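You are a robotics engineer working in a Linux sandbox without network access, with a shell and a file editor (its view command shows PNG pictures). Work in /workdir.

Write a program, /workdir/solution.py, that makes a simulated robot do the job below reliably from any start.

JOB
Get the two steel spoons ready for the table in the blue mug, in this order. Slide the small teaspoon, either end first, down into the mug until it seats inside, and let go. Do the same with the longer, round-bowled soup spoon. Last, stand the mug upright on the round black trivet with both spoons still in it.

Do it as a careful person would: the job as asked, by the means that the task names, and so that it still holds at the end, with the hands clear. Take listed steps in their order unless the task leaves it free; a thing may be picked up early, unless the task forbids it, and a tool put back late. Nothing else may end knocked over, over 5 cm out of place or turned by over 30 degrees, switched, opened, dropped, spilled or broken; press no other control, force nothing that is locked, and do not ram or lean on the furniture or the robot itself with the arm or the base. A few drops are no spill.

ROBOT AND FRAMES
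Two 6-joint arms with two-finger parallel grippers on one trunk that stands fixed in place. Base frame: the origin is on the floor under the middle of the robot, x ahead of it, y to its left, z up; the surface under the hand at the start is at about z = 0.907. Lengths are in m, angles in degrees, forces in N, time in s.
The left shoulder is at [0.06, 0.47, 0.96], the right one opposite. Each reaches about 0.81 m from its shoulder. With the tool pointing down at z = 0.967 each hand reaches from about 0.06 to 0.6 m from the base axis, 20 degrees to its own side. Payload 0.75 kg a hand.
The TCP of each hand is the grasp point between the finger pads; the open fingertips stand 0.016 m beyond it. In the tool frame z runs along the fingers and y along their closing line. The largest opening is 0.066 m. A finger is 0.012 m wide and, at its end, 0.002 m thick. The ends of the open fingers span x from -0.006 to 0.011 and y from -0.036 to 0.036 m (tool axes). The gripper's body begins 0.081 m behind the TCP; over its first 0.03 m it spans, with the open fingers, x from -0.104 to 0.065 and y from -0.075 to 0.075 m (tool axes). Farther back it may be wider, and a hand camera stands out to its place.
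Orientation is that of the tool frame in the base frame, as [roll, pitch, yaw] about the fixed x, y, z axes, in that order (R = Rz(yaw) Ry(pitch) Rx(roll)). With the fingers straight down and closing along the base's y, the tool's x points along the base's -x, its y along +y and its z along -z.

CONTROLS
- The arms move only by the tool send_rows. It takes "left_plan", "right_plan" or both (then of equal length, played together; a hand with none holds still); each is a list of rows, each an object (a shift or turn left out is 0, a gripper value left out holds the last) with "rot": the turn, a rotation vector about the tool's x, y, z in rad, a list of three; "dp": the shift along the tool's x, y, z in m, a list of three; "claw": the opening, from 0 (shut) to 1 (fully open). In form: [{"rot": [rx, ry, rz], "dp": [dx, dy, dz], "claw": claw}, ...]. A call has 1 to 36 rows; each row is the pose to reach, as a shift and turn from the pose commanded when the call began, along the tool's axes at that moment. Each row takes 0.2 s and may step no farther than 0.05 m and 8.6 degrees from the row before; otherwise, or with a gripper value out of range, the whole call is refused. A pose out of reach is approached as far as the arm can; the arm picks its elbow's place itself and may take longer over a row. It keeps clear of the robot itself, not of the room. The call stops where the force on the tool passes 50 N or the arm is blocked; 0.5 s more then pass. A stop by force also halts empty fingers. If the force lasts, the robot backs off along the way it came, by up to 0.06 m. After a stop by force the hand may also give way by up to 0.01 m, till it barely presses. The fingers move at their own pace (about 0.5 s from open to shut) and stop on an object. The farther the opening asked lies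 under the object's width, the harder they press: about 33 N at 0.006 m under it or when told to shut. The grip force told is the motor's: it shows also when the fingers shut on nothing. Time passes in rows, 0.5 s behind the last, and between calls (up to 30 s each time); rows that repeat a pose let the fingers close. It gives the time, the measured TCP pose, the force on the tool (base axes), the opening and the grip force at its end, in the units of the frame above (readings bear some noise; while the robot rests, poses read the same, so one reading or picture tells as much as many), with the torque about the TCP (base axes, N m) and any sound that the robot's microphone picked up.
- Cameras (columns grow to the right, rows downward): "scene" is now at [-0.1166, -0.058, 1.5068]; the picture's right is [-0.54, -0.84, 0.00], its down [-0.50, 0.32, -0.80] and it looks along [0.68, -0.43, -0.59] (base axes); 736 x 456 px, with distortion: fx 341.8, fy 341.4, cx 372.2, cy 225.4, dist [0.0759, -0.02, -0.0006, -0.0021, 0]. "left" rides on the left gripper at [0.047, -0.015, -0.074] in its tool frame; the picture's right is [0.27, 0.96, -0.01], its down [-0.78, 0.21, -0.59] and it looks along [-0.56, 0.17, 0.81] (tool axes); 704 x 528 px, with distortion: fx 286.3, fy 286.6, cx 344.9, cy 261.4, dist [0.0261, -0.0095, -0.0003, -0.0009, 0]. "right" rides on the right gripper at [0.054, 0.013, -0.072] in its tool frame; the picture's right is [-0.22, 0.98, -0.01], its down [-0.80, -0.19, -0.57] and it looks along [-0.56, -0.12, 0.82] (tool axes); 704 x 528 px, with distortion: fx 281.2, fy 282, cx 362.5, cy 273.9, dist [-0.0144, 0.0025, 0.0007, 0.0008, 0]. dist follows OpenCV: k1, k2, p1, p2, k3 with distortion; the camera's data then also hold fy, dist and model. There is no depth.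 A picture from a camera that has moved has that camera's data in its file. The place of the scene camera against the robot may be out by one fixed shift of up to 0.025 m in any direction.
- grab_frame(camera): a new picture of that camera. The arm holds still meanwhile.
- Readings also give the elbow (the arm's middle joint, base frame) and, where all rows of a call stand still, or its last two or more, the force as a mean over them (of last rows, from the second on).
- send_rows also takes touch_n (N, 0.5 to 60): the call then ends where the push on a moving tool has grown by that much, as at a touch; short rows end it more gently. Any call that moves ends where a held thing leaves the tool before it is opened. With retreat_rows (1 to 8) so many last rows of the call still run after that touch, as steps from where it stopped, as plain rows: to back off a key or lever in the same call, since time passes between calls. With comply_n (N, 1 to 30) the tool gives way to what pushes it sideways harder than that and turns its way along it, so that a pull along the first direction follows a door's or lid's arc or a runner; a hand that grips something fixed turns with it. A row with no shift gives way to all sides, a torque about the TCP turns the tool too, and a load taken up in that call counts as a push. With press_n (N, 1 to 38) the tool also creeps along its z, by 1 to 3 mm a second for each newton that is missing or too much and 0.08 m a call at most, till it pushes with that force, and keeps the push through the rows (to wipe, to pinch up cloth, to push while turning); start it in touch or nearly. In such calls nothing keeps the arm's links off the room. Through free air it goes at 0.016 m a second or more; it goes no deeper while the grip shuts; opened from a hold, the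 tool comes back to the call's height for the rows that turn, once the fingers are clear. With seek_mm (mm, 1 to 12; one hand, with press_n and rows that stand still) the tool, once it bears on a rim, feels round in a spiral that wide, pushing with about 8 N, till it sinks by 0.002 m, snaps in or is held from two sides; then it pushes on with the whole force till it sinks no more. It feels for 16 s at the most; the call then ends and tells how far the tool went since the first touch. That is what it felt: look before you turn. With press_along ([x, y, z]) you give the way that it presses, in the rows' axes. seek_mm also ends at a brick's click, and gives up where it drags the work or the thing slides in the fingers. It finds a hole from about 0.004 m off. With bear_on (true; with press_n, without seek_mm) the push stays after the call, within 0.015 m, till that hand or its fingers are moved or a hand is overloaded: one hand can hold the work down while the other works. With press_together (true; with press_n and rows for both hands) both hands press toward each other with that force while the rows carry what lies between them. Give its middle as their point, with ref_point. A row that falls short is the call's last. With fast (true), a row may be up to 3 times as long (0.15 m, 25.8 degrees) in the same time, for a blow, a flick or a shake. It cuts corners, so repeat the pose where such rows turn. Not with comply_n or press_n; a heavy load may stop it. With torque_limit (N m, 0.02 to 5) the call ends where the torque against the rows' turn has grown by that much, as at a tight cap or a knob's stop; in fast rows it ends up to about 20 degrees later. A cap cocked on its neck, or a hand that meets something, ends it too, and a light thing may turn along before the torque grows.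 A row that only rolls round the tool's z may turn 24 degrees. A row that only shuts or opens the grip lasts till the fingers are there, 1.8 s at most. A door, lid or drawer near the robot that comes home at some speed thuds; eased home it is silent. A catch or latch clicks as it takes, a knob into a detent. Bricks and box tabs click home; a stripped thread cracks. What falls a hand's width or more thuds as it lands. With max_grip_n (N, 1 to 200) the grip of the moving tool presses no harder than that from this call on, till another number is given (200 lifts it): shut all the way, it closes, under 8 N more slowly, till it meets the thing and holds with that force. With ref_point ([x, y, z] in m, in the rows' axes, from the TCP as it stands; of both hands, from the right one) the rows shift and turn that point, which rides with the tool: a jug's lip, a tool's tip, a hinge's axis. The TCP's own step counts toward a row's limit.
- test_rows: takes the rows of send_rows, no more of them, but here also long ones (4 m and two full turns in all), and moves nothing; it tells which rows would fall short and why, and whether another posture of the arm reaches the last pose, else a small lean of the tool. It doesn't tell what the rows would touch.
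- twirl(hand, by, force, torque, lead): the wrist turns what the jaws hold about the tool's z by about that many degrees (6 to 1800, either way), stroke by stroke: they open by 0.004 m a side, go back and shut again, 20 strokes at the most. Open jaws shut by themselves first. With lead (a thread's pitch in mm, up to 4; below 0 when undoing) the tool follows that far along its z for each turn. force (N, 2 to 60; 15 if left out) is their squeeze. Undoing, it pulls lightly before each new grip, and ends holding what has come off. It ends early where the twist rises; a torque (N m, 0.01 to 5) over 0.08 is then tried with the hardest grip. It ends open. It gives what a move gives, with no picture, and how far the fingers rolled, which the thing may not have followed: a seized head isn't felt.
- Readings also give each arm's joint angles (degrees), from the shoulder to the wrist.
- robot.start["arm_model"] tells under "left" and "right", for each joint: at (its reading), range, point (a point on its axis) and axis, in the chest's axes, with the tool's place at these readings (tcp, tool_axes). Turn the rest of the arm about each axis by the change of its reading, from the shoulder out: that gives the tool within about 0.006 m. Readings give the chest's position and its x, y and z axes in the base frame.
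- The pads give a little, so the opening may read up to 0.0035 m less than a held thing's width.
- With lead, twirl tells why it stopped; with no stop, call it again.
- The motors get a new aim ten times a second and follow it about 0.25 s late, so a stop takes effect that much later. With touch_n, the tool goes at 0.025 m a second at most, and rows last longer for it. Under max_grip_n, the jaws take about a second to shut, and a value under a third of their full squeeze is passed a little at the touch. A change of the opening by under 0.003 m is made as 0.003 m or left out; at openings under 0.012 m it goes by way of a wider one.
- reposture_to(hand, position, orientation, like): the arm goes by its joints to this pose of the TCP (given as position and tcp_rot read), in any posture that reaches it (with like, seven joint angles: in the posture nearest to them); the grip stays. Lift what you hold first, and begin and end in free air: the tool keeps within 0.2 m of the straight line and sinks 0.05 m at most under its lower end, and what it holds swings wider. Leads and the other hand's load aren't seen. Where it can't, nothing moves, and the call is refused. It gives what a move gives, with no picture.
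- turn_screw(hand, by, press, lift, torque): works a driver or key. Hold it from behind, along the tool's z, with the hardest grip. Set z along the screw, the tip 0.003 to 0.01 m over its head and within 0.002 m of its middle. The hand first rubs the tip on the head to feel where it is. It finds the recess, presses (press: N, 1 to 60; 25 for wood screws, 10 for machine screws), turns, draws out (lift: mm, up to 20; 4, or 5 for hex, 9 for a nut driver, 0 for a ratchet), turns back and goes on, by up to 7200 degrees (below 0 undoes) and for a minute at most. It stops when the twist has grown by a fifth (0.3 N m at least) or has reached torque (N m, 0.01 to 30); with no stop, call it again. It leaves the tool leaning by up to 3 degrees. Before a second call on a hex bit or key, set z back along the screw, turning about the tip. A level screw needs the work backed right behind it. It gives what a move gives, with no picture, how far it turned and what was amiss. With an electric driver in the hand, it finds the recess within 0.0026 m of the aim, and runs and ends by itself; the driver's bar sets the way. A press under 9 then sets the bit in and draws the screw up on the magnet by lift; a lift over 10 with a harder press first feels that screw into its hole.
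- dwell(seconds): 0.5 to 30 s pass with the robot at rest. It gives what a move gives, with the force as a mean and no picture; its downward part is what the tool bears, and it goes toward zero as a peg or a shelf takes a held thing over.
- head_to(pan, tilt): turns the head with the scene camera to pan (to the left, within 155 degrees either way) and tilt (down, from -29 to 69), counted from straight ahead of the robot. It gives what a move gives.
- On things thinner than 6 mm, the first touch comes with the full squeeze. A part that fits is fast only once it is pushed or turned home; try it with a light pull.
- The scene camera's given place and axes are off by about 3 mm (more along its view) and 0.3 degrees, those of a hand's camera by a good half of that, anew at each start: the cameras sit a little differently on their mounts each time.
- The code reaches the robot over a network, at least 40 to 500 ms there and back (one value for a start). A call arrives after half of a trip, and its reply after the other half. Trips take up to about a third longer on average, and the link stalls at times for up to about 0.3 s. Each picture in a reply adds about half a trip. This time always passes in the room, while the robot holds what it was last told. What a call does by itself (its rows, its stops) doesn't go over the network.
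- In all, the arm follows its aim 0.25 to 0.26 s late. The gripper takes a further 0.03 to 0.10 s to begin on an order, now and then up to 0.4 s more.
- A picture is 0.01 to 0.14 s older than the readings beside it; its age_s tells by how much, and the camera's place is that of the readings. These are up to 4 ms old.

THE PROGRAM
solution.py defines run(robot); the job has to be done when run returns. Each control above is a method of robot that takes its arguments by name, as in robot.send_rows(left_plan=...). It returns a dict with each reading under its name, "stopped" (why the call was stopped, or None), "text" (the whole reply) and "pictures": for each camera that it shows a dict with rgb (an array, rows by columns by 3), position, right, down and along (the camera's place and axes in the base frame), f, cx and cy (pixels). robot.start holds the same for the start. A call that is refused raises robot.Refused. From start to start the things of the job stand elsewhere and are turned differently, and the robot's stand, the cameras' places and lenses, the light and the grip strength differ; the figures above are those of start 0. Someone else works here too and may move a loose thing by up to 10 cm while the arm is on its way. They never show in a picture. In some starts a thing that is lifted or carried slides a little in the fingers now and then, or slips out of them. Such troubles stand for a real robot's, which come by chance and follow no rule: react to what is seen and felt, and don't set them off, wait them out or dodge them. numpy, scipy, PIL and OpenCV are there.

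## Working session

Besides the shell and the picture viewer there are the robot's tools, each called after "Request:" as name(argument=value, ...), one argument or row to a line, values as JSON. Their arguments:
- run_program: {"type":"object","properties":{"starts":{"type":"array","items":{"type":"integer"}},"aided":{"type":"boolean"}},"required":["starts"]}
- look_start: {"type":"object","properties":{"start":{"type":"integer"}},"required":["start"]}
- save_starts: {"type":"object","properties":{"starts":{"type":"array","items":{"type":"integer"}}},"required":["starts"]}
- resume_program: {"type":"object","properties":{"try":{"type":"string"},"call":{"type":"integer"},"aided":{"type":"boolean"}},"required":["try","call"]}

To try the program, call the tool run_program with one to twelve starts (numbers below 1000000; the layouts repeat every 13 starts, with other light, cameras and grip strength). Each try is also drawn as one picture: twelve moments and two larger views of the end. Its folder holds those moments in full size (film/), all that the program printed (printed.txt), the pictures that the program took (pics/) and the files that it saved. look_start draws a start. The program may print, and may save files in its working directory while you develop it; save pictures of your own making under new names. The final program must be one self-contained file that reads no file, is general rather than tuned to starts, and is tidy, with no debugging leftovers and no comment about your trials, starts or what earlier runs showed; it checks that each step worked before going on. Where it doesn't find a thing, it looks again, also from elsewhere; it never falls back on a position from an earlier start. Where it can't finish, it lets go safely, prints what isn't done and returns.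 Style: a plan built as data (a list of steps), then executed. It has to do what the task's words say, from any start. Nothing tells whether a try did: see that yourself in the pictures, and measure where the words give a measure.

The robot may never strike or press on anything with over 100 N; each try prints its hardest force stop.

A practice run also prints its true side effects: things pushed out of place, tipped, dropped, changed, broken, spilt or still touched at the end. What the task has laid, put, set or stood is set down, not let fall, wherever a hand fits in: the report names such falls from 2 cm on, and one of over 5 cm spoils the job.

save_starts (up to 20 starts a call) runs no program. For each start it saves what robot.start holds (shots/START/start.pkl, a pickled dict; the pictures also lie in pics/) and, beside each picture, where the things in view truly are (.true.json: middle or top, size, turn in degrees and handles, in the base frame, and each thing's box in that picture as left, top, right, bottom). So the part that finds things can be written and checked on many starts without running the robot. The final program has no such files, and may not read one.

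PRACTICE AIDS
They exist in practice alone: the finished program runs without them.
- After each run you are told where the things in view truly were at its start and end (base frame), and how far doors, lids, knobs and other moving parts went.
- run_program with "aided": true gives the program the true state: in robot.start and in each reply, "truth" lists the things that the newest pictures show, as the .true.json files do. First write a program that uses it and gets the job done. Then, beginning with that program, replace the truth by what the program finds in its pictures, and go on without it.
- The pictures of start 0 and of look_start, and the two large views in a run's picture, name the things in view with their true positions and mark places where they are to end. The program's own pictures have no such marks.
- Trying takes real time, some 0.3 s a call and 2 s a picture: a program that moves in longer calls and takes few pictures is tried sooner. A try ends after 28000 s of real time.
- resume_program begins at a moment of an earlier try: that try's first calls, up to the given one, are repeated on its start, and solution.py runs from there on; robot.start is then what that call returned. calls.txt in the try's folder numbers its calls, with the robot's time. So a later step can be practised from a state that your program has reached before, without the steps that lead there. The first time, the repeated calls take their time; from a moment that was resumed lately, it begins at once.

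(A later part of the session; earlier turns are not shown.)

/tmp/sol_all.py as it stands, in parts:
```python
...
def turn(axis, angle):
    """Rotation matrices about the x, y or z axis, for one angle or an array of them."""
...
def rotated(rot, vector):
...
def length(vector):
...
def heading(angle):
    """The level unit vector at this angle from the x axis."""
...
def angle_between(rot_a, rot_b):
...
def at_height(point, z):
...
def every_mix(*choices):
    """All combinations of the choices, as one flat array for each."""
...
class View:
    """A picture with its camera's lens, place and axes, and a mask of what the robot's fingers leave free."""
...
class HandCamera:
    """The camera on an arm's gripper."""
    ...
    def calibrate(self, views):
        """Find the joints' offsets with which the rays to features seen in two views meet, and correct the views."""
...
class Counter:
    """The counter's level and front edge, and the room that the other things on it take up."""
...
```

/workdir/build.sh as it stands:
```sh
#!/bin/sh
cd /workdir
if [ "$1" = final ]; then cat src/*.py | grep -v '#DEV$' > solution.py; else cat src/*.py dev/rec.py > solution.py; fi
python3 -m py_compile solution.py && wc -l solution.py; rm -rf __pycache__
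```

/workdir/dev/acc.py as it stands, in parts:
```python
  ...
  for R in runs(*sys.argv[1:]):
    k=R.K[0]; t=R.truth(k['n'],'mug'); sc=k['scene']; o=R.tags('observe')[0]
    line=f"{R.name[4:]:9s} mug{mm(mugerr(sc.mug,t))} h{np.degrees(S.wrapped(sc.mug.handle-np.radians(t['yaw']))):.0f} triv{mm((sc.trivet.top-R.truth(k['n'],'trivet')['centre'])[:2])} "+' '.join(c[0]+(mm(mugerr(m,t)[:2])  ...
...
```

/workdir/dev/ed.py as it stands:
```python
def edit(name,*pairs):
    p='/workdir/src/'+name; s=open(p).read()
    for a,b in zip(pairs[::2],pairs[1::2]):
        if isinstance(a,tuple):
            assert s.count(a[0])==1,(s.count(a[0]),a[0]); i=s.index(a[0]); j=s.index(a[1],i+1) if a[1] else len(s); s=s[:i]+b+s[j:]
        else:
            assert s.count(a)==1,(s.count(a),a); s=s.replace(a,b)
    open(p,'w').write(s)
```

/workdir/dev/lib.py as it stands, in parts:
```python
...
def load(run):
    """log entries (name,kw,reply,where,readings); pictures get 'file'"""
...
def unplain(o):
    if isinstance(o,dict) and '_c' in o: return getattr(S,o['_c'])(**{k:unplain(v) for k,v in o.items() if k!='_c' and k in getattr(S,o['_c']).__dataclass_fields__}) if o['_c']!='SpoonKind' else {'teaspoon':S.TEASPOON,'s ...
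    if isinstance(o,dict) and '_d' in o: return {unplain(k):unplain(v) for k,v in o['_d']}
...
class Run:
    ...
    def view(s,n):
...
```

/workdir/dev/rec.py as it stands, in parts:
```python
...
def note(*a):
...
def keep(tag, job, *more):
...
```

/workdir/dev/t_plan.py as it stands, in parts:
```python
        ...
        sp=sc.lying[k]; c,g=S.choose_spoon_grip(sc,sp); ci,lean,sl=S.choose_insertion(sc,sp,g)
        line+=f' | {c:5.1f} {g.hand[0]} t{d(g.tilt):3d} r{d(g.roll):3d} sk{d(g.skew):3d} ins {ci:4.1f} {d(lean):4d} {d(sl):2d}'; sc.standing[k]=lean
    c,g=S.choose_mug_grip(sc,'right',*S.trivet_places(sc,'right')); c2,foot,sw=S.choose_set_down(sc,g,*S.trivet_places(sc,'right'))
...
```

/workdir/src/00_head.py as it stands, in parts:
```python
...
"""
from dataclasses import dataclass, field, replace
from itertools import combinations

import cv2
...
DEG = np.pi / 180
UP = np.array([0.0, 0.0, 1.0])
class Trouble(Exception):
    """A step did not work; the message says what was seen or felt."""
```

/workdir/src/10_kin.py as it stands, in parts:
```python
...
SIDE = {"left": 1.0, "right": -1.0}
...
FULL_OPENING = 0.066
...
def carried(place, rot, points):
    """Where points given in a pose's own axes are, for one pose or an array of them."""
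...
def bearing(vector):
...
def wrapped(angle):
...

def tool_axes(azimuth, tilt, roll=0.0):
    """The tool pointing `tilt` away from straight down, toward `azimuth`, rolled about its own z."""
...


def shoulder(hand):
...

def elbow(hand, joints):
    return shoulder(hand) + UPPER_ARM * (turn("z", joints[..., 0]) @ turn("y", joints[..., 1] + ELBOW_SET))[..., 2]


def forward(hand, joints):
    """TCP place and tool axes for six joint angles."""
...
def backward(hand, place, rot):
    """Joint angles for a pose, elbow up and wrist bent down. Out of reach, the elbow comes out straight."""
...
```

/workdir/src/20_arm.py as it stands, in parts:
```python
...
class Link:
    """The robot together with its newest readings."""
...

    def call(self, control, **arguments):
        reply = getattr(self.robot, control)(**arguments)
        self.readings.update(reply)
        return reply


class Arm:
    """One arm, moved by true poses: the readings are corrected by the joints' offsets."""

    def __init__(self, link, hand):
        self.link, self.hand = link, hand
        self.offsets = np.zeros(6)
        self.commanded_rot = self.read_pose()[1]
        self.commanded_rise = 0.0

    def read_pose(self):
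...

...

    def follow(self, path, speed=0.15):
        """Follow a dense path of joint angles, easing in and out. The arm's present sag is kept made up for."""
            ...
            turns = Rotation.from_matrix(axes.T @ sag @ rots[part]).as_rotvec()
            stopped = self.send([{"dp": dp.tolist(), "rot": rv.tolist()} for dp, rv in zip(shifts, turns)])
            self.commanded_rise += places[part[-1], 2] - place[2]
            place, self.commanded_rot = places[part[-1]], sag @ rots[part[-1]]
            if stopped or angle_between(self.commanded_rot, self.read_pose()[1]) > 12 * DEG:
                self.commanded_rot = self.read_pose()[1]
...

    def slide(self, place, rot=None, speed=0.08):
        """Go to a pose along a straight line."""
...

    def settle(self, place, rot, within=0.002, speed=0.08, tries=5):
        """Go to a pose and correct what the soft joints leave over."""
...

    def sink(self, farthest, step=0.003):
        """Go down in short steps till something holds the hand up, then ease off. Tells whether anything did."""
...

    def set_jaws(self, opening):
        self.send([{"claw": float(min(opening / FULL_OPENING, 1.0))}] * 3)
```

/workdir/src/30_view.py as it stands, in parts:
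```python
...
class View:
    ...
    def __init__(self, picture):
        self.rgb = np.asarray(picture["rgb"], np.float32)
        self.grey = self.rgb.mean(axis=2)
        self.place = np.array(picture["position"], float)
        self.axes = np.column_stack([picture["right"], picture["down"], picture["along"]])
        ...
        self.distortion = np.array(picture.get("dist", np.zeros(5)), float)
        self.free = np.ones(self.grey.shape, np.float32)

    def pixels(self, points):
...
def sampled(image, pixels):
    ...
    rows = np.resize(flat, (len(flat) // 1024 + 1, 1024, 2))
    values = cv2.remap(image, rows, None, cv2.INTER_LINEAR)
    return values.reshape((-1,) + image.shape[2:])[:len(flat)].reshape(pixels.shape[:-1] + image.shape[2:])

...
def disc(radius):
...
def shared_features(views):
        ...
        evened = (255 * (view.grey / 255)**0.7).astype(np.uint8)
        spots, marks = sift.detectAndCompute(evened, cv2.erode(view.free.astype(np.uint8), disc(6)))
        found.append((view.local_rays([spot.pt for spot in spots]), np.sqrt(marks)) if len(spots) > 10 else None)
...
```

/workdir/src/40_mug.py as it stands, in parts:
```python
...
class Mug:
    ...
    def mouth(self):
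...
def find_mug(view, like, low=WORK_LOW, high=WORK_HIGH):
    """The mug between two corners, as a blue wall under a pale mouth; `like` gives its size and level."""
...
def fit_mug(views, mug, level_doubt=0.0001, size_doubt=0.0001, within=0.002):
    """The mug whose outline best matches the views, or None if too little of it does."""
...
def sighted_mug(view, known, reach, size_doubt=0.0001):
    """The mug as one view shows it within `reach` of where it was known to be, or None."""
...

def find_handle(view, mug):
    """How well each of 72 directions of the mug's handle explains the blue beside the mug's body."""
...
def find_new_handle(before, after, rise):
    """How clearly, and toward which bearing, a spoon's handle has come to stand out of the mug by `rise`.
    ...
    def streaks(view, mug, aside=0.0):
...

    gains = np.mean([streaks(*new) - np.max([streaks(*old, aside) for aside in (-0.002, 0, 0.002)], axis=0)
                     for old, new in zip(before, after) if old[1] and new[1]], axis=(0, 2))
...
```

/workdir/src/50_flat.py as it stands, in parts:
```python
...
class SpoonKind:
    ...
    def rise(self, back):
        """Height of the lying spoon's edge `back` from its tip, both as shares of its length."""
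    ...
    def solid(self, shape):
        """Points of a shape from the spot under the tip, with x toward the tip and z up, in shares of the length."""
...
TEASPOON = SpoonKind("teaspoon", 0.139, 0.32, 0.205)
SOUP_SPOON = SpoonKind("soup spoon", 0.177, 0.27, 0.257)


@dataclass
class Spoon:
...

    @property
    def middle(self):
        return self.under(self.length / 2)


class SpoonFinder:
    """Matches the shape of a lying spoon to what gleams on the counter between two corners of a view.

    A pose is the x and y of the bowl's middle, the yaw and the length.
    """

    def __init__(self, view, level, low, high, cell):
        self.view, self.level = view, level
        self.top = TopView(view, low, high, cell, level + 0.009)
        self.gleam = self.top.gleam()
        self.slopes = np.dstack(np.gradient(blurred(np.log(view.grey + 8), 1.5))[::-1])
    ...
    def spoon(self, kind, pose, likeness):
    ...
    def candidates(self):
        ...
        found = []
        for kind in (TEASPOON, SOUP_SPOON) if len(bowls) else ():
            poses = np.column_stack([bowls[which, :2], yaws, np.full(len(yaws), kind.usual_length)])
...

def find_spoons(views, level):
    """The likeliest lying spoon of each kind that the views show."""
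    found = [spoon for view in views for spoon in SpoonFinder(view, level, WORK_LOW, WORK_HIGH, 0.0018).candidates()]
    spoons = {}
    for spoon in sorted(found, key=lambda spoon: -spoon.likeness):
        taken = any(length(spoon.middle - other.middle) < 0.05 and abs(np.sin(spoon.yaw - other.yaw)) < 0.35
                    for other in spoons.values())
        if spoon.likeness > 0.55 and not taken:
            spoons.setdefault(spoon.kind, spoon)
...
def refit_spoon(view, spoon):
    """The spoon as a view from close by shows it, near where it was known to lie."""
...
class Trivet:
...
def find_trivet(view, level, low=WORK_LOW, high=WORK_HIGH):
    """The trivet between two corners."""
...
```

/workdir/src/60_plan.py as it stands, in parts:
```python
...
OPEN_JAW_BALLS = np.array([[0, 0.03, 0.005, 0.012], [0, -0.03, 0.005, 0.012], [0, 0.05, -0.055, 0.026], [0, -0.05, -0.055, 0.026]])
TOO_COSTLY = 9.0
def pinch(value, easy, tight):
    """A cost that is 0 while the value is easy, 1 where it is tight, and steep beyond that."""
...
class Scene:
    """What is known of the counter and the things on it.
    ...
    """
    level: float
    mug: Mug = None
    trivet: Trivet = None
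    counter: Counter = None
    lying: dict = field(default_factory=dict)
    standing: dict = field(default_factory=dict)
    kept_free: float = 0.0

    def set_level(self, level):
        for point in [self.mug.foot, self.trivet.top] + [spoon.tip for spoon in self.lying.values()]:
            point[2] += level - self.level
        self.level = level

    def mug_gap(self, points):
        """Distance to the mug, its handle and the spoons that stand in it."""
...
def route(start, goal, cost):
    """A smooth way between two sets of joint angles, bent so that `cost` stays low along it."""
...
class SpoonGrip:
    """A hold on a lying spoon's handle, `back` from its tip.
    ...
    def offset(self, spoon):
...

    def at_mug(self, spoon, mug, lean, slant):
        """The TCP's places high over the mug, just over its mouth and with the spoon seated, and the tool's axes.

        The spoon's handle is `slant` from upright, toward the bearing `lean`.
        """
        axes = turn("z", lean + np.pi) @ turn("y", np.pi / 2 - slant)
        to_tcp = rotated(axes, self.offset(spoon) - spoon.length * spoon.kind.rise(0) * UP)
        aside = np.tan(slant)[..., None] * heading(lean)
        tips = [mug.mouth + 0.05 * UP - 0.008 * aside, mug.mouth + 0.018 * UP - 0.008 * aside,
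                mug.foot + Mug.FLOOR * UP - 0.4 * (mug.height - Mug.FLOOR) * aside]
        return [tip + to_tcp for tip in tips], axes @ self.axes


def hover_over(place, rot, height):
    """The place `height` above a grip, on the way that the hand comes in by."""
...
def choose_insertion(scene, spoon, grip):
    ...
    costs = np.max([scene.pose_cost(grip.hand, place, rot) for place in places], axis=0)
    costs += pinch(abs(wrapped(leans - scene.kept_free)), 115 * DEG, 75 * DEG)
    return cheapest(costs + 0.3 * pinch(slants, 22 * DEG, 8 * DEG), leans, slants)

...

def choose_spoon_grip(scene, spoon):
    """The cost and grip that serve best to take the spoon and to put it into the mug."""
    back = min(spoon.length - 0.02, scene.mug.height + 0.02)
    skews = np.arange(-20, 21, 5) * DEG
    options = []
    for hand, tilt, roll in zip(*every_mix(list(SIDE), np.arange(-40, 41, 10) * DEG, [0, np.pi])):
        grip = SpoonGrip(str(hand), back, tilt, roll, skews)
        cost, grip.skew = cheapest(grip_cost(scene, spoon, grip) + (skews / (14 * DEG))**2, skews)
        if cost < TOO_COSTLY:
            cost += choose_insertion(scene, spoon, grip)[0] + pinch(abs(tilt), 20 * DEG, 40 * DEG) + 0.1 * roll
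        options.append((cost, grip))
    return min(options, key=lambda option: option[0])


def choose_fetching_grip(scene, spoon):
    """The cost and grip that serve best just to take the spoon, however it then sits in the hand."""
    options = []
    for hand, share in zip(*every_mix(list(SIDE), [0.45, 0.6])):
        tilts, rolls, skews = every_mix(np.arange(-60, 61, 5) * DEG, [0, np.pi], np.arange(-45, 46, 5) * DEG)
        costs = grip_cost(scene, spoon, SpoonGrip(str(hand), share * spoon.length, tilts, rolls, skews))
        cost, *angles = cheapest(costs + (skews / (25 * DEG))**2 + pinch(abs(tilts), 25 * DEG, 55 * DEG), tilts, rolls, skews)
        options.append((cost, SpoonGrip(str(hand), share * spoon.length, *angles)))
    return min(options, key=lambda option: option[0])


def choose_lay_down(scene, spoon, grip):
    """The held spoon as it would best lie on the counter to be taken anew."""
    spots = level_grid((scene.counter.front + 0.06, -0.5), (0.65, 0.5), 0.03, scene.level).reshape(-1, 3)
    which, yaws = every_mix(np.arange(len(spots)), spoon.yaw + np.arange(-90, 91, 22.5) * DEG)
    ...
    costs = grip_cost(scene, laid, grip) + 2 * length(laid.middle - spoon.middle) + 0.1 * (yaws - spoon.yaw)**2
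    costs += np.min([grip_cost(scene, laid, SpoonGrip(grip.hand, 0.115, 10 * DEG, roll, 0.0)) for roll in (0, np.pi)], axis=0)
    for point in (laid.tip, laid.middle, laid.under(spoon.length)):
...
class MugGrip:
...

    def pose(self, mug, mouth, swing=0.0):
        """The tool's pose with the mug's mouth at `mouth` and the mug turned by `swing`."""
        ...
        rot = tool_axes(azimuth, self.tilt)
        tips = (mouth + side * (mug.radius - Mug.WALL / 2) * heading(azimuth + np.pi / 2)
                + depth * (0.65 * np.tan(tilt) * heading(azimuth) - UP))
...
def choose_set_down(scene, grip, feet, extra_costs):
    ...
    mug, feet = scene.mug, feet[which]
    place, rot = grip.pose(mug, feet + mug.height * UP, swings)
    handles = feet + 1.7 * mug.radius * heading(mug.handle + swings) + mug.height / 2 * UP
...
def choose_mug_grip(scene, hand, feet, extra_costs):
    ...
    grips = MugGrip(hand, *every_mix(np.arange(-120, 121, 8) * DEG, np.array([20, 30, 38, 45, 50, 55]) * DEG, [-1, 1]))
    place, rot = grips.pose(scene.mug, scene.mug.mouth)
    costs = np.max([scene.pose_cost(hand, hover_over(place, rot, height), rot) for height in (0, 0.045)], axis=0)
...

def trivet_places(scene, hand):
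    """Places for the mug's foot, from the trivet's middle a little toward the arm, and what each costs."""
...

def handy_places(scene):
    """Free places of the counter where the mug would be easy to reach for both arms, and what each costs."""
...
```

```bash
cd /workdir/dev; python3 - <<'E'
from ed import edit
edit('00_head.py','from dataclasses import dataclass, field, replace\n','from dataclasses import dataclass, field, replace\nfrom functools import partial\n')
edit('20_arm.py',
('    def call(self','class Arm'),'''    def call(self, control, **arguments):
        try:
            reply = getattr(self.robot, control)(**arguments)
        except self.robot.Refused as refusal:
            raise Trouble(f"{control} was refused: {refusal}") from refusal
        self.readings.update(reply)
        return reply


''',
'''    """One arm, moved by true poses: the readings are corrected by the joints' offsets."""
''','''    """One arm, moved by true poses: the readings are corrected by the joints' offsets.

    `load` is the thing in the fingers and the grip on it, if they hold one.
    """
''',
'''        self.commanded_rise = 0.0
''','''        self.load = None
''',
('    @property\n    def lead','    def follow'),'''    @property
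    def upward_force(self):
        return self.link.readings[self.hand + "_contact_force"][2]

    def send(self, rows):
        stopped = self.link.call("send_rows", **{self.hand + "_plan": rows})["stopped"]
        self.commanded_rot = self.commanded_rot @ Rotation.from_rotvec(rows[-1].get("rot", np.zeros(3))).as_matrix()
        if stopped or angle_between(self.commanded_rot, self.read_pose()[1]) > 12 * DEG:
            self.commanded_rot = self.read_pose()[1]
        if stopped:
            if "left the tool" in stopped:
                self.load = None
            raise Trouble(stopped)

''',
('            stopped = self.send([{"dp"','    def slide'),'''            self.send([{"dp": dp.tolist(), "rot": rv.tolist()} for dp, rv in zip(shifts, turns)])
            place = places[part[-1]]

''',
('    def sink','    def set_jaws'),'''    def creep(self, place, rot=None, step=0.012):
        """Go along a straight line in short steps, each of which corrects the one before."""
        start, axes = self.pose
        for share in np.linspace(0, 1, int(np.ceil(length(place - start) / step)) + 1)[1:]:
            self.slide(start + share * (place - start), axes if rot is None else rot)

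    def sink(self, lowest, highest, step=0.003, patience=3):
        """Go down in short steps till something holds the hand up, then ease off. Tells whether anything did.

        The touch is awaited between two heights. Above them, a short halt is put down to the joints' friction.
        """
        height, idle, free_force = self.pose[0][2], 0, 7.0
        while height > lowest:
            self.slide(self.pose[0] - step * UP)
            idle += 1
            if self.pose[0][2] < height - 0.25 * step:
                height, idle, free_force = self.pose[0][2], 0, max(self.upward_force, 7.0)
            elif idle >= patience + 5 * (height > highest) or self.upward_force > free_force + 7:
                self.slide(self.pose[0] + idle * step * UP)
                if height > highest:
                    raise Trouble("something is in the way under the hand")
                return True
        return False

    def float_up(self, step=0.002):
        """Take the last push off what the fingers rest on, so that they can shut without dragging over it."""
        rest = self.pose[0]
        for count in range(1, 12):
            self.slide(at_height(rest, self.pose[0][2] + step))
            if self.pose[0][2] > rest[2] + 0.0003:
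                break
        self.slide(rest - 0.4 * count * step * UP)

''')
edit('30_view.py',
'''        self.rgb = np.asarray(picture["rgb"], np.float32)
        self.grey = self.rgb.mean(axis=2)
''','''        self.rgb = np.asarray(picture["rgb"])
''',
'''        self.free = np.ones(self.grey.shape, np.float32)
''','''        self.free = np.ones(self.rgb.shape[:2], np.uint8)

    @property
    def grey(self):
        return self.rgb.mean(axis=2, dtype=np.float32)
''',
'cv2.remap(image, rows','cv2.remap(np.asarray(image, np.float32), rows',
'cv2.erode(view.free.astype(np.uint8), disc(6))','cv2.erode(view.free, disc(6))')
edit('50_flat.py','spoon.likeness > 0.55 and','spoon.likeness > 0.6 and')
edit('60_plan.py',
('    def at_mug','def hover_over'),'''    def at_mug(self, spoon, mug, lean, slant):
        """The TCP's places high over the mug, just over its mouth and with the spoon seated, and the tool's axes.

        The spoon's handle is `slant` from upright, toward the bearing `lean`.
        """
        axes = turn("z", lean + np.pi) @ turn("y", np.pi / 2 - slant)
        tip_rise = spoon.length * spoon.kind.rise(0)
        to_tcp = rotated(axes, self.offset(spoon) - tip_rise * UP)
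        span = (np.tan(slant) * (mug.height - Mug.FLOOR) + tip_rise)[..., None] * heading(lean)
        tips = [mug.mouth + 0.055 * UP - 0.15 * span, mug.mouth + 0.018 * UP - 0.15 * span, mug.foot + Mug.FLOOR * UP - 0.45 * span]
        return [tip + to_tcp for tip in tips], axes @ self.axes


''',
('def choose_spoon_grip','def choose_lay_down'),'''def choose_spoon_grip(scene, spoon):
    """The cost and grip that serve best to take the spoon and to put it into the mug.

    The grip is where the handle arches clear of the counter, and far enough back to keep the hand out of the mug.
    """
    skews = np.arange(-20, 21, 5) * DEG
    options = []
    for share in (0.67, 0.73):
        for hand, tilt, roll in zip(*every_mix(list(SIDE), np.arange(-10, 41, 10) * DEG, [0, np.pi])):
            grip = SpoonGrip(str(hand), share * spoon.length, tilt, roll, skews)
            cost, grip.skew = cheapest(grip_cost(scene, spoon, grip) + (skews / (12 * DEG))**2, skews)
            cost += pinch(spoon.length * spoon.kind.rise(share), 0.007, 0.0045) + pinch(abs(tilt), 20 * DEG, 40 * DEG) + 0.1 * roll
            options.append((cost + (choose_insertion(scene, spoon, grip)[0] if cost < TOO_COSTLY else TOO_COSTLY), grip))
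    return min(options, key=lambda option: option[0])


def choose_fetching_grip(scene, spoon):
    """The cost and grip that serve best just to take the spoon, however it then sits in the hand."""
    options = []
    for hand, share in zip(*every_mix(list(SIDE), [0.45, 0.6])):
        tilts, rolls, skews = every_mix(np.arange(-60, 61, 5) * DEG, [0, np.pi], np.arange(-45, 46, 5) * DEG)
        costs = grip_cost(scene, spoon, SpoonGrip(str(hand), share * spoon.length, tilts, rolls, skews))
        cost, *angles = cheapest(costs + (skews / (25 * DEG))**2 + pinch(abs(tilts), 25 * DEG, 55 * DEG), tilts, rolls, skews)
        options.append((cost, SpoonGrip(str(hand), share * spoon.length, *angles)))
    return min(options, key=lambda option: option[0])


''',
'SpoonGrip(grip.hand, 0.115, 10 * DEG, roll, 0.0)','SpoonGrip(grip.hand, 0.7 * spoon.length, 20 * DEG, roll, 0.0)')
E
sed -i "s/{g.hand\[0\]} t{d(g.tilt):3d}/{g.hand[0]} {g.back\/sp.length:.2f} t{d(g.tilt):3d}/" t_plan.py; python3 t_plan.py
```

```text
13 |   0.2 r 0.67 t 20 r  0 sk  0 ins  0.2  120 22 |   0.0 r 0.67 t 10 r  0 sk  0 ins  0.0  120 22 | mug   0.3 az8 t20 s-1 down 0.0 sw0 0.000 0.2
 1 |   1.9 l 0.67 t 30 r  0 sk  0 ins  1.2  -80 15 |  29.2 r 0.67 t  0 r  0 sk  0 ins 28.4  110 22 | mug  26.1 az96 t20 s1 down 0.1 sw-30 0.000 0.2
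 2 |   2.1 l 0.67 t 20 r  0 sk  0 ins  2.1  -80  8 |  21.9 r 0.73 t-10 r  0 sk  0 ins 21.6   40  8 | mug   8.6 az72 t55 s1 down 0.0 sw0 0.000 0.2
16 |   3.8 l 0.73 t 10 r  0 sk  5 ins  2.4 -100 22 |   6.3 r 0.73 t 10 r  0 sk  0 ins  5.9   70  8 | mug   4.1 az40 t45 s1 down 0.8 sw10 0.005 0.2
 4 |   1.9 l 0.67 t 30 r  0 sk  0 ins  1.5  -90  8 |   1.7 r 0.67 t 20 r  0 sk  0 ins  1.1   90 22 | mug   1.3 az120 t20 s-1 down 0.1 sw-40 0.000 0.2
 5 |  38.8 l 0.67 t-10 r  0 sk  5 ins 21.6  -80 22 |   1.2 r 0.67 t 20 r  0 sk  0 ins  1.2   90  8 | mug   2.4 az-32 t30 s-1 down 0.1 sw30 0.000 0.2
 6 |  35.7 l 0.67 t-10 r  0 sk  0 ins 24.6 -120 22 |   1.8 r 0.73 t 20 r  0 sk  0 ins  1.4   80  8 | mug   4.0 az96 t45 s-1 down 0.8 sw-70 0.005 0.2
 7 |   6.2 l 0.73 t 10 r180 sk  0 ins  5.0  -90 15 |   0.8 r 0.67 t 20 r  0 sk  0 ins  0.8   90 22 | mug   4.2 az48 t45 s1 down 0.7 sw0 0.005 0.2
 8 |  35.7 l 0.67 t-10 r  0 sk  0 ins 47.8 -110  8 |   1.6 r 0.73 t 20 r  0 sk  0 ins  1.1   80 15 | mug   2.0 az32 t30 s1 down 0.0 sw0 0.000 0.2
 9 |   1.7 l 0.67 t 10 r  0 sk  0 ins  1.7  -80 15 |  22.8 r 0.67 t-10 r  0 sk  0 ins 22.8   40  8 | mug  16.0 az48 t55 s1 down 0.0 sw10 0.000 0.3
10 |   0.8 l 0.67 t 20 r  0 sk  5 ins  0.1 -110 22 |   2.1 r 0.73 t 10 r  0 sk  5 ins  1.3   80 22 | mug   2.2 az32 t30 s1 down 0.3 sw20 0.000 0.2
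11 |   8.6 l 0.73 t  0 r  0 sk  0 ins  8.0  -70  8 |  10.6 r 0.67 t  0 r  0 sk  0 ins 10.6   60  8 | mug   6.6 az80 t50 s1 down 0.0 sw0 0.000 0.2
12 |  35.8 l 0.67 t-10 r  0 sk -5 ins 43.1 -120  8 |   4.2 l 0.73 t 30 r  0 sk 15 ins  0.8  -90  8 | mug  25.2 az64 t30 s1 down 2.0 sw-10 0.010 0.2
```

```bash
cd /workdir; git init -q . 2>/dev/null; mkdir -p old; cp src/70_job.py old/70_job_v1.py; rm -rf .git
cat > src/70_job.py <<'E'
# ---------------------------------------------------------------------------------------------- keeping track of things

ROUGH_LEVEL = 0.907

# Poses to look from: the arm's swing, the wrist's reach and height, and the tool's turn aside and roll, in degrees.
LOOKOUTS = [(-35, 0.22, 0.47, 20, 0), (-35, 0.28, 0.45, 0, 70), (0, 0.12, 0.5, -25, 20), (35, 0.2, 0.48, 0, 70),
            (35, 0.28, 0.45, -20, 0), (30, 0.2, 0.47, 0, -70), (0, 0.3, 0.46, 25, -10), (-25, 0.18, 0.48, 0, -70)]


class Observer:
    """The robot as it looks at the scene.

    `sightings` holds each camera's view from its resting pose, and the mug as it shows there.
    """

    def __init__(self, robot):
        self.link = Link(robot)
        self.arms = {hand: Arm(self.link, hand) for hand in SIDE}
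        self.cameras = {hand: HandCamera(arm) for hand, arm in self.arms.items()}
        self.head_shift = np.zeros(3)
        self.scene = None
        self.sightings = {}

    def look(self, camera):
        if camera in SIDE:
            return self.cameras[camera].look()
        view = View(self.link.call("grab_frame", camera=camera)["pictures"][camera])
        view.place += self.head_shift
        return view

    def rest_joints(self, hand):
        """Out of the way, with the camera on the mug."""
        target = self.scene.mug.mouth if self.scene else np.array([0.5, 0.0, ROUGH_LEVEL])
        return looking(hand, -15 * DEG * SIDE[hand], 0.15, 0.47, target)

    def swing_to(self, hand, joints):
        """Go straight to these joint angles, high over the counter."""
        self.arms[hand].follow(np.linspace(self.arms[hand].joints, joints, 40), 0.2)
        self.link.call("dwell", seconds=0.5)

    def face_mug(self):
        """Turn the head till the mug shows, and then toward the mug."""
        for pan in (0, -30, 30):
            self.link.call("head_to", pan=pan, tilt=42)
            view = self.look("scene")
            mug = find_mug(view, Mug(ROUGH_LEVEL * UP))
            if mug:
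                self.link.call("head_to", pan=float(bearing(mug.foot - view.place - [0, 0.05, 0]) / DEG), tilt=42)
                return mug
        raise Trouble("the blue mug is not to be seen")

    def look_around(self, hand, target):
        """Views of the counter from many poses of one arm, which is calibrated by them."""
        views, mirror = [], -SIDE[hand] * DEG
        ahead = bearing(target - shoulder(hand))
        poses = [looking(hand, ahead + swing * mirror, reach, height, target, aside * mirror, roll * mirror)
                 for swing, reach, height, aside, roll in LOOKOUTS]
        for joints in poses + [self.rest_joints(hand)]:
            self.swing_to(hand, joints)
            views.append(self.look(hand))
        self.cameras[hand].calibrate(views)
        return views

    def survey(self):
        """Look from many sides, and find the counter and everything on it."""
        for hand in SIDE:
            self.swing_to(hand, self.rest_joints(hand))
        mug = self.face_mug()
        target = np.array([0.68, mug.foot[1] - 0.1, ROUGH_LEVEL + 0.02])
        views = [view for hand in SIDE for view in self.look_around(hand, target)]
        head = self.look("scene")
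        mug = measure_mug(views, find_mug(head, mug) or mug)
        by_head = mug and sighted_mug(head, mug, 0.06)
        if not by_head:
            raise Trouble("the cameras do not agree about the mug")
        self.head_shift += mug.foot - by_head.foot
        head.place += mug.foot - by_head.foot
        level = mug.foot[2]
        trivets = list(filter(None, (find_trivet(view, level) for view in views[1::2] + [head])))
        if not trivets:
            raise Trouble("the trivet is not to be seen")
        trivet = Trivet(np.median([seen.top for seen in trivets], axis=0), np.median([seen.radius for seen in trivets]))
        spoons = find_spoons(views, level)
        movable = [(mug.foot, 0.1), (trivet.top, trivet.radius + 0.025)]
        movable += [(spoon.middle, spoon.length / 2 + 0.02) for spoon in spoons.values()]
        self.scene = Scene(level, mug, trivet, Counter(views + [head], level, movable), {}, self.scene.standing if self.scene else {})
        keep('survey', self)  #DEV
        for hand in SIDE:
            self.swing_to(hand, self.rest_joints(hand))
        self.observe(spoons.values())

    def observe(self, also_seen=()):
        """With both arms at rest, see where everything is now."""
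        scene, self.sightings = self.scene, {}
        views = {camera: self.look(camera) for camera in ("scene", "right", "left")}
        self.trivet_has_moved(views.values())
        mug = scene.mug
        for reach in (0.45, 0.05):
            sightings = {camera: (view, sighted_mug(view, mug, reach)) for camera, view in views.items()}
            clear = [(view, seen) for view, seen in sightings.values() if seen]
            if not clear:
                return
            mug = replace(mug, foot=scene.resting(clear[0][1].foot))
        mug.handle = 5 * DEG * np.argmax(sum(find_handle(view, seen) for view, seen in clear))
        scene.mug, self.sightings = mug, sightings
        scene.lying = find_spoons(views.values(), scene.level, also_seen)
        for kind, spoon in scene.lying.items():
            if spoon.likeness > 0.72:
                scene.standing.pop(kind, None)
        note('observe', scene.mug, scene.trivet.top, scene.lying.values())  #DEV
        keep('observe', self, {c: s[1] for c, s in self.sightings.items()})  #DEV

    def trivet_has_moved(self, views):
        """Follow the trivet by the first of the views that shows it."""
        scene, known = self.scene, self.scene.trivet.top
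        seen = next(filter(None, (find_trivet(view, scene.level, known[:2] - 0.12, known[:2] + 0.12) for view in views)), None)
        if not seen or length(seen.top - known) < 0.018:
            return False
        scene.trivet.top = seen.top
        note('trivet moved', seen, known)  #DEV
        return True

    def mug_has_moved(self, busy_hand):
        """Follow the mug by the cameras that have stood still since it was observed."""
        shifts = []
        for camera, (_, before) in self.sightings.items():
            seen = camera != busy_hand and before and sighted_mug(self.look(camera), before, 0.13)
            if seen:
                shifts.append(seen.foot - before.foot)
        note('watch', shifts)  #DEV
        shift = min(shifts, key=length, default=np.zeros(3))
        if length(shift) < 0.004:
            return False
        for mug in [self.scene.mug] + [seen for _, seen in self.sightings.values() if seen]:
            mug.foot = mug.foot + shift
        return True

    def mug_from_close_by(self, hand):
        known = self.scene.mug
        seen = sighted_mug(self.look(hand), known, 0.13) or sighted_mug(self.look("scene"), known, 0.13)
        note('follow', seen)  #DEV
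        if seen:
            self.scene.mug = seen
        if not seen or length(seen.foot - known.foot) > 0.03:
            raise Trouble("the mug is no longer where it was")
        return seen

    def spoon_from_close_by(self, hand, spoon):
        seen = refit_spoon(self.look(hand), spoon)
        note('refit', seen)  #DEV
        if seen.likeness < 0.24:
            raise Trouble(f"the {spoon.kind.name} is no longer where it was")
        self.scene.lying[spoon.kind] = seen
        return seen

    def knows_all(self):
        return bool(self.sightings) and all(kind in self.scene.lying or kind in self.scene.standing for kind in SPOONS)

    def mug_is_handy(self):
        return self.mug_is_on_trivet() or length((self.scene.mug.foot - shoulder(nearer_hand(self.scene.trivet.top)))[:2]) < 0.69

    def spoon_is_handy(self, kind):
        return self.spoon_is_in_mug(kind) or choose_spoon_grip(self.scene, self.scene.lying[kind])[0] < 5

    def spoon_is_in_mug(self, kind):
        return bool(self.sightings) and kind in self.scene.standing

    def mug_is_on_trivet(self):
        return bool(self.sightings) and length(self.scene.mug.foot - self.scene.trivet.top) < 0.032


E
cat > src/80_act.py <<'E'
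# ---------------------------------------------------------------------------------------------- handling things

class Worker(Observer):
    """The robot as it handles the spoons and the mug."""

    def travel(self, hand, goal, balls=OPEN_JAW_BALLS, extra_cost=lambda joints: 0, speed=0.15):
        arm = self.arms[hand]
        arm.follow(route(arm.joints, goal, lambda joints: self.scene.cost(hand, joints, balls) + extra_cost(joints)), speed)

    def check_hold(self, hand, name):
        if not 0.003 < self.arms[hand].opening < 0.013:
            raise Trouble(f"the {name} is not firmly in the fingers")

    def step_back(self):
        """Take the empty hands up and away to their resting poses, and see how things stand."""
        for hand, arm in sorted(self.arms.items(), key=lambda item: item[1].pose[0][2]):
            if arm.opening < 0.018:
                arm.set_jaws(0.028)
            clear = self.scene.mug.mouth[2] + 0.05 if self.scene.mug_gap(arm.pose[0]) < 0.03 else self.scene.level + 0.07
            if arm.pose[0][2] < clear:
                arm.creep(at_height(arm.pose[0], clear))
            if abs(arm.joints - self.rest_joints(hand)).max() > 5 * DEG:
                self.travel(hand, self.rest_joints(hand), speed=0.2)
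            if arm.opening < FULL_OPENING - 0.003:
                arm.set_jaws(FULL_OPENING)
        self.observe()

    def recover(self):
        """After a mishap, set down on the counter whatever a hand may still hold, and step back."""
        for hand, arm in self.arms.items():
            try:
                if arm.load and isinstance(arm.load[0], Mug):
                    self.set_mug_down(hand, handy_places)
                elif arm.load:
                    self.lay_down(hand)
            except Trouble:
                if arm.load:
                    arm.sink(self.scene.level, np.inf, 0.004, 8)
                    arm.let_go(0.028)
        if self.scene:
            self.step_back()

    # ------------------------------------------------------------------ the spoons

    def pick_up(self, spoon, grip):
        """Feel for the counter with a finger on either side of the handle, shut the jaws and lift the spoon."""
        scene, hand, arm = self.scene, grip.hand, self.arms[grip.hand]
        place, rot = grip.on_counter(spoon)
        self.travel(hand, backward(hand, hover_over(place, rot, 0.09), rot))
        spoon = self.spoon_from_close_by(hand, spoon)
        place, rot = grip.on_counter(spoon)
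        arm.settle(hover_over(place, rot, 0.04), rot, 0.004)
        spoon = self.spoon_from_close_by(hand, spoon)
        place, rot = grip.on_counter(spoon)
        arm.set_jaws(0.036)
        arm.settle(place + 0.014 * UP, rot, 0.004)
        if not arm.sink(place[2] - 0.013, place[2] + 0.01):
            raise Trouble(f"the fingers did not find the counter beside the {spoon.kind.name}")
        spoon.tip[2] += arm.pose[0][2] - place[2]
        note('level', arm.pose[0][2] - place[2])  #DEV
        arm.float_up()
        seen = refit_spoon(self.look(hand), spoon)
        note('last', seen)  #DEV
        spoon = seen if seen.likeness > 0.4 else spoon
        arm.set_jaws(0)
        self.check_hold(hand, spoon.kind.name)
        ahead = (arm.pose[0] - grip.on_counter(spoon)[0]) @ heading(spoon.yaw)
        arm.load = spoon, replace(grip, back=grip.back - ahead, skew=0.0)
        del scene.lying[spoon.kind]
        arm.settle(hover_over(*arm.pose, 0.04), rot, 0.01)
        self.check_hold(hand, spoon.kind.name)

    def carry_spoon(self, hand, place, rot):
        """Carry the held spoon to a pose of the tool, low and over the counter."""
        spoon, grip = self.arms[hand].load
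        backs = np.linspace(0.1, 0.95, 5)
        centres = (spoon.length * spoon.kind.solid(np.column_stack([backs, 0 * backs])) - grip.offset(spoon)) @ grip.axes
        balls = np.column_stack([centres, [0.022, 0.016, 0.012, 0.012, 0.012]])

        def exposure(joints):
            middle = carried(*forward(hand, joints), centres[1:2])[..., 0, :]
            near_edge = np.minimum(pinch(middle[..., 0] - self.scene.counter.front, 0.09, 0.0), 5)
            return ((middle[..., 2] - self.scene.level) / 0.2)**2 + 0.3 * near_edge

        self.travel(hand, backward(hand, place, rot), balls, exposure, 0.12)

    def lay_down(self, hand):
        """Lay the held spoon on a free spot of the counter from which it is easy to take."""
        arm = self.arms[hand]
        spoon, grip = arm.load
        place, rot = grip.on_counter(choose_lay_down(self.scene, spoon, grip))
        self.carry_spoon(hand, place + 0.04 * UP, rot)
        arm.settle(place + 0.016 * UP, rot, 0.005)
        arm.sink(place[2] - 0.01, place[2] + 0.012, patience=5)
        arm.float_up()
        arm.let_go(0.036)

    def bring_spoon_near(self, kind):
        cost, grip = choose_fetching_grip(self.scene, self.scene.lying[kind])
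        note('fetch', cost, grip)  #DEV
        if cost > 2 * TOO_COSTLY:
            raise Trouble(f"the {kind.name} is out of reach")
        self.pick_up(self.scene.lying[kind], grip)
        self.lay_down(grip.hand)
        self.step_back()

    def hold_over_mug(self, hand):
        """Bring the held spoon's bowl just over the mug's mouth. Returns its lean and the tool's pose that seats it."""
        spoon, grip = self.arms[hand].load
        for _ in range(4):
            cost, lean, slant = choose_insertion(self.scene, spoon, grip)
            note('insertion', cost, lean / DEG, slant / DEG)  #DEV
            if cost > 2 * TOO_COSTLY:
                raise Trouble(f"the mug cannot be reached with the {spoon.kind.name} as it is held")
            (high, over, seated), rot = grip.at_mug(spoon, self.scene.mug, lean, slant)
            self.carry_spoon(hand, high, rot)
            self.check_hold(hand, spoon.kind.name)
            if self.mug_has_moved(hand):
                continue
            self.arms[hand].settle(over, rot, 0.003)
            self.check_hold(hand, spoon.kind.name)
            keep('over', self, spoon, grip, lean, slant); self.dev = spoon, grip, lean, slant  #DEV
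            if not self.mug_has_moved(hand):
                return lean, seated, rot
        raise Trouble("the mug does not keep still")

    def put_in_mug(self, kind):
        scene, before = self.scene, self.sightings.values()
        scene.kept_free = rim_to_keep_free(scene)
        spoon = scene.lying[kind]
        cost, grip = choose_spoon_grip(scene, spoon)
        note('grip', cost, grip)  #DEV
        if cost > 1.5 * TOO_COSTLY:
            raise Trouble(f"no grip gets the {kind.name} from where it lies into the mug")
        arm, by_own_camera = self.arms[grip.hand], self.sightings[grip.hand][1]
        scene.mug.foot = (by_own_camera or scene.mug).foot
        self.pick_up(spoon, grip)
        lean, seated, rot = self.hold_over_mug(grip.hand)
        arm.creep(seated + 0.012 * UP, rot, 0.016)
        felt = \  #DEV
        arm.sink(seated[2] - 0.001, seated[2] + 0.015, patience=5)
        note('seated', felt, arm.pose[0] - seated); keep('seated', self, *self.dev)  #DEV
        arm.let_go(0.022)
        scene.standing[kind] = lean
        arm.creep(arm.pose[0] - 0.05 * rot[:, 2] + 0.035 * UP, rot)
        self.step_back()
        self.check_seated(spoon, before)

    def check_seated(self, spoon, before):
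        """See that the spoon's handle now stands out of the mug, or else that the spoon lies nowhere around it."""
        kind = spoon.kind
        clearness, lean = find_new_handle(before, self.sightings.values(), 0.85 * spoon.length - self.scene.mug.height + 0.003)
        note('handle', clearness, lean / DEG)  #DEV
        if clearness < 0.22:
            if kind not in self.scene.lying:
                self.survey()
            if kind in self.scene.lying:
                self.scene.standing.pop(kind, None)
        if kind not in self.scene.standing:
            raise Trouble(f"the {kind.name} did not stay in the mug")
        if clearness >= 0.22 and abs(wrapped(lean - self.scene.standing[kind])) < 45 * DEG:
            self.scene.standing[kind] = lean

    # ------------------------------------------------------------------ the mug

    def take_mug(self, hand, places):
        """Pinch the mug's rim with a grip that also serves to set it down at one of these places."""
        arm = self.arms[hand]
        cost, grip = choose_mug_grip(self.scene, hand, *places(self.scene))
        note('mug grip', cost, grip)  #DEV
        if cost > 2 * TOO_COSTLY:
            raise Trouble("the mug cannot be taken where it stands")
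        place, rot = grip.pose(self.scene.mug)
        self.travel(hand, backward(hand, hover_over(place, rot, 0.09), rot))
        place, rot = grip.pose(self.mug_from_close_by(hand))
        arm.settle(hover_over(place, rot, 0.035), rot, 0.003, tries=2)
        place, rot = grip.pose(self.mug_from_close_by(hand))
        arm.set_jaws(0.028)
        arm.settle(hover_over(place, rot, 0.03), rot, 0.003)
        arm.creep(place, rot, 0.016)
        arm.settle(place, rot, 0.003, tries=2)
        keep('rim', self, grip)  #DEV
        if length(arm.pose[0] - place) > 0.008:
            raise Trouble("the fingers did not get down over the mug's rim")
        arm.set_jaws(0)
        self.check_hold(hand, "mug")
        arm.load = self.scene.mug, grip

    def carry_mug(self, hand, goal, swing):
        """Carry the held mug upright to above a place, low over the counter and the trivet."""
        scene, arm = self.scene, self.arms[hand]
        mug, grip = arm.load
        swung = wrapped(bearing(arm.pose[1][:, 1]) - np.pi / 2 - grip.azimuth)
        start = mug.foot + arm.pose[0] - grip.pose(mug, swung)[0]
        for share in np.linspace(0, 1, int(max(length(goal - start) / 0.03, abs(swing - swung) / (12 * DEG))) + 2):
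            foot = start + share * (goal - start)
            to_trivet = length((foot - scene.trivet.top)[:2]) - scene.trivet.radius - mug.radius
            foot[2] = scene.level + 0.028 + np.interp(to_trivet, [0.03, 0.06], [Trivet.HEIGHT, 0])
            place, rot = grip.pose(replace(mug, foot=foot), swung + share * (swing - swung))
            arm.settle(place, rot, 0.009 if share < 1 else 0.005, 0.06)
            if arm.opening < 0.002:
                arm.load = None
                raise Trouble("the mug has slipped out of the fingers")

    def set_mug_down(self, hand, places):
        """Stand the held mug at the best of these places."""
        scene, arm = self.scene, self.arms[hand]
        mug, grip = arm.load
        for _ in range(3):
            _, foot, swing = choose_set_down(scene, grip, *places(scene))
            self.carry_mug(hand, foot, swing)
            keep('above', self, grip)  #DEV
            if not self.trivet_has_moved(self.look(camera) for camera in ("scene", *SIDE) if camera != hand):
                break
        place, rot = grip.pose(replace(mug, foot=foot), swing)
        felt = \  #DEV
        arm.sink(place[2] - 0.025, place[2] + 0.018, 0.004, 5)
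        note('down', felt, arm.pose[0] - place); keep('down', self, grip)  #DEV
        arm.let_go(0.028)
        scene.mug = replace(mug, foot=foot, handle=mug.handle + swing)
        scene.standing = {kind: lean + swing for kind, lean in scene.standing.items()}
        arm.creep(hover_over(*arm.pose, 0.035), step=0.008)
        arm.settle(hover_over(place, rot, 0.1), rot, 0.01)

    def move_mug(self, hand, places):
        self.take_mug(hand, places)
        self.set_mug_down(hand, places)
        self.step_back()

    def bring_mug_near(self):
        self.move_mug(nearer_hand(self.scene.mug.foot), handy_places)

    def stand_mug_on_trivet(self):
        self.move_mug(nearer_hand(self.scene.trivet.top), trivet_places)


E
sed -i 's/felt = \\  #DEV/#DEV/; s/note(.seated., felt, /note("seated", /; s/note(.down., felt, /note("down", /' src/80_act.py; sed -i '/^ *#DEV$/d' src/80_act.py
cat > src/90_run.py <<'E'
# ---------------------------------------------------------------------------------------------- the plan

@dataclass
class Step:
    """A goal with its check, the action that reaches it and the tries left. Some steps only ease the ones after them."""
    goal: str
    is_done: callable
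    action: callable
    about: tuple = ()
    tries: int = 6
    needed: bool = True


def build_plan():
    plan = [Step("find the mug, the trivet and both spoons", Worker.knows_all, Worker.survey),
            Step("bring the mug within easy reach", Worker.mug_is_handy, Worker.bring_mug_near, needed=False)]
    for kind in SPOONS:
        plan += [Step(f"lay the {kind.name} ready to hand", Worker.spoon_is_handy, Worker.bring_spoon_near, (kind,), needed=False),
                 Step(f"seat the {kind.name} in the mug", Worker.spoon_is_in_mug, Worker.put_in_mug, (kind,), tries=8)]
    return plan + [Step("stand the mug on the trivet", Worker.mug_is_on_trivet, Worker.stand_mug_on_trivet)]


def execute(plan, worker):
    """Keep trying the first step that is not done, till all are or a needed one has no tries left."""
    while True:
        step = next((step for step in plan if (step.needed or step.tries) and not step.is_done(worker, *step.about)), None)
        if not step or not step.tries:
            return
        step.tries -= 1
        note('STEP', step.goal)  #DEV
        try:
            step.action(worker, *step.about)
        except Trouble as trouble:
            print(f"While trying to {step.goal}: {trouble}")
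            note('TROUBLE', trouble)  #DEV
            worker.recover()


def run(robot):
    plan, worker = build_plan(), Worker(robot)
    try:
        execute(plan, worker)
    except Trouble as trouble:
        print(f"Stopping: {trouble}")
    undone = [step.goal for step in plan if step.needed and not step.is_done(worker, *step.about)]
    print("Not done: " + "; ".join(undone) if undone else "Both spoons are in the mug, and the mug stands on the trivet.")
E
cd dev; python3 - <<'E'
from ed import edit
edit('00_head.py','from functools import partial\n','')
edit('20_arm.py','''        self.send([{"claw": float(min(opening / FULL_OPENING, 1.0))}] * 3)
''','''        self.send([{"claw": float(min(opening / FULL_OPENING, 1.0))}] * 3)

    def let_go(self, opening):
        self.load = None
        self.set_jaws(opening)
''',
'''            self.slide(start + share * (place - start), axes if rot is None else rot)
''','''            station = start + share * (place - start)
            self.slide(station, axes if rot is None else rot)
            if length(self.pose[0] - station) > 0.02 + step:
                raise Trouble("something holds the hand back")
''')
edit('10_kin.py','def elbow(','''def nearer_hand(point):
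    return min(SIDE, key=lambda hand: length(shoulder(hand) - point))


def elbow(''')
edit('40_mug.py','def find_handle(','''def measure_mug(views, rough):
    """The mug's place, level and size as many views show it together, or None if they hardly do."""
    sightings = [(view, sighted_mug(view, rough, 0.06, 0.008)) for view in views]
    feet = [seen.foot for _, seen in sightings if seen]
    if len(feet) < 4:
        return None
    mug = replace(rough, foot=np.median(feet, axis=0))
    agreeing = [view for view, seen in sightings if seen and length(seen.foot - mug.foot) < 0.03]
    return fit_mug(agreeing, mug, 0.012, 0.008, 0.004) if len(agreeing) >= 4 else None


def find_handle(''',
('    gains = np.mean([streaks',None),'''    gains = [(streaks(*new) - np.max([streaks(*old, aside) for aside in (-0.002, 0, 0.002)], axis=0)).mean(axis=1)
             for old, new in zip(before, after) if old[1] and new[1]]
    gain = np.mean(gains or [0 * leans], axis=0)
    return gain.max(), wrapped(leans[gain.argmax()])


''')
edit('50_flat.py','''0.27, 0.257)
''','''0.27, 0.257)
SPOONS = (TEASPOON, SOUP_SPOON)
''','for kind in (TEASPOON, SOUP_SPOON) if','for kind in SPOONS if',
'''def find_spoons(views, level):
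    """The likeliest lying spoon of each kind that the views show."""''','''def find_spoons(views, level, also_seen=()):
    """The likeliest lying spoon of each kind that the views show, or that has just been seen in others."""''',
'sorted(found, key=','sorted([*found, *also_seen], key=')
edit('60_plan.py',
('    level: float\n    mug','    def mug_gap'),'''    level: float
    mug: Mug
    trivet: Trivet
    counter: Counter
    lying: dict
    standing: dict
    kept_free: float = None

    def resting(self, point):
        """The spot of the trivet or the counter under a point."""
        on_trivet = length((point - self.trivet.top)[:2]) < self.trivet.radius
        return at_height(point, self.trivet.top[2] if on_trivet else self.level)

''',
'''    costs += pinch(abs(wrapped(leans - scene.kept_free)), 115 * DEG, 75 * DEG)
''','''    if scene.kept_free is not None:
        costs += np.minimum(pinch(abs(wrapped(leans - scene.kept_free)), 115 * DEG, 75 * DEG), 4)
''',
'''    for share in (0.67, 0.73):
''','''    for share in np.unique(np.maximum([0.61, 0.67, 0.73], scene.mug.height / spoon.length)):
''',
('    def pose(self, mug, mouth','        azimuth, tilt'),'''    def pose(self, mug, swing=0.0):
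        """The tool's pose on the mug, when both are turned by `swing`."""
''',
'tips = (mouth + side','tips = (mug.mouth + side',
'grip.pose(mug, feet + mug.height * UP, swings)','grip.pose(replace(mug, foot=feet), swings)',
'grips.pose(scene.mug, scene.mug.mouth)','grips.pose(scene.mug)',
('def trivet_places','def handy_places'),'''def trivet_places(scene):
    """Places for the mug's foot, from the trivet's middle a little toward the nearer arm, and what each costs."""
    middle, short = scene.trivet.top, np.arange(5) * 0.005
    return middle + short[:, None] * heading(bearing(shoulder(nearer_hand(middle)) - middle)), (short / 0.011)**2


def rim_to_keep_free(scene):
    """The bearing of the part of the rim by which the mug is best carried to the trivet."""
    _, grip = choose_mug_grip(scene, nearer_hand(scene.trivet.top), *trivet_places(scene))
    return grip.azimuth + grip.side * 110 * DEG


''')
edit('00_head.py','dataclass, field, replace','dataclass, replace')
E
sed -i "s/return getattr(S,o\['_c'\])(\*\*{k:unplain(v)/return getattr(S,o['_c'])(**({'counter':None} if o['_c']=='Scene' else {}),**{k:unplain(v)/" lib.py; cd ..; ./build.sh; python3 -m pyflakes solution.py
```

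```text
1660 solution.py
python3.13: No module named pyflakes
```

```bash
cd /workdir/dev; python3 - <<'E'
from ed import edit
edit('80_act.py','''        scene.mug.foot = (by_own_camera or scene.mug).foot
        self.pick_up(spoon, grip)
''','''        felt_level = self.pick_up(spoon, grip)
        scene.mug.foot = (by_own_camera or scene.mug).foot + (felt_level - scene.level) * UP
''','''        """Feel for the counter with a finger on either side of the handle, shut the jaws and lift the spoon."""''',
'''        """Feel for the counter on either side of the handle, shut the jaws and lift. Returns the level that was felt."""''',
'''        self.check_hold(hand, spoon.kind.name)

    def carry_spoon''','''        self.check_hold(hand, spoon.kind.name)
        return spoon.tip[2]

    def carry_spoon''')
E
sed -i "s/k=R.K\[0\]; t=R.truth(k\['n'\],'mug')/k=R.tags('observe')[0]; t=R.truth(k['n'],'mug')/" acc.py; cd ..; ./build.sh
```

```text
1661 solution.py
```

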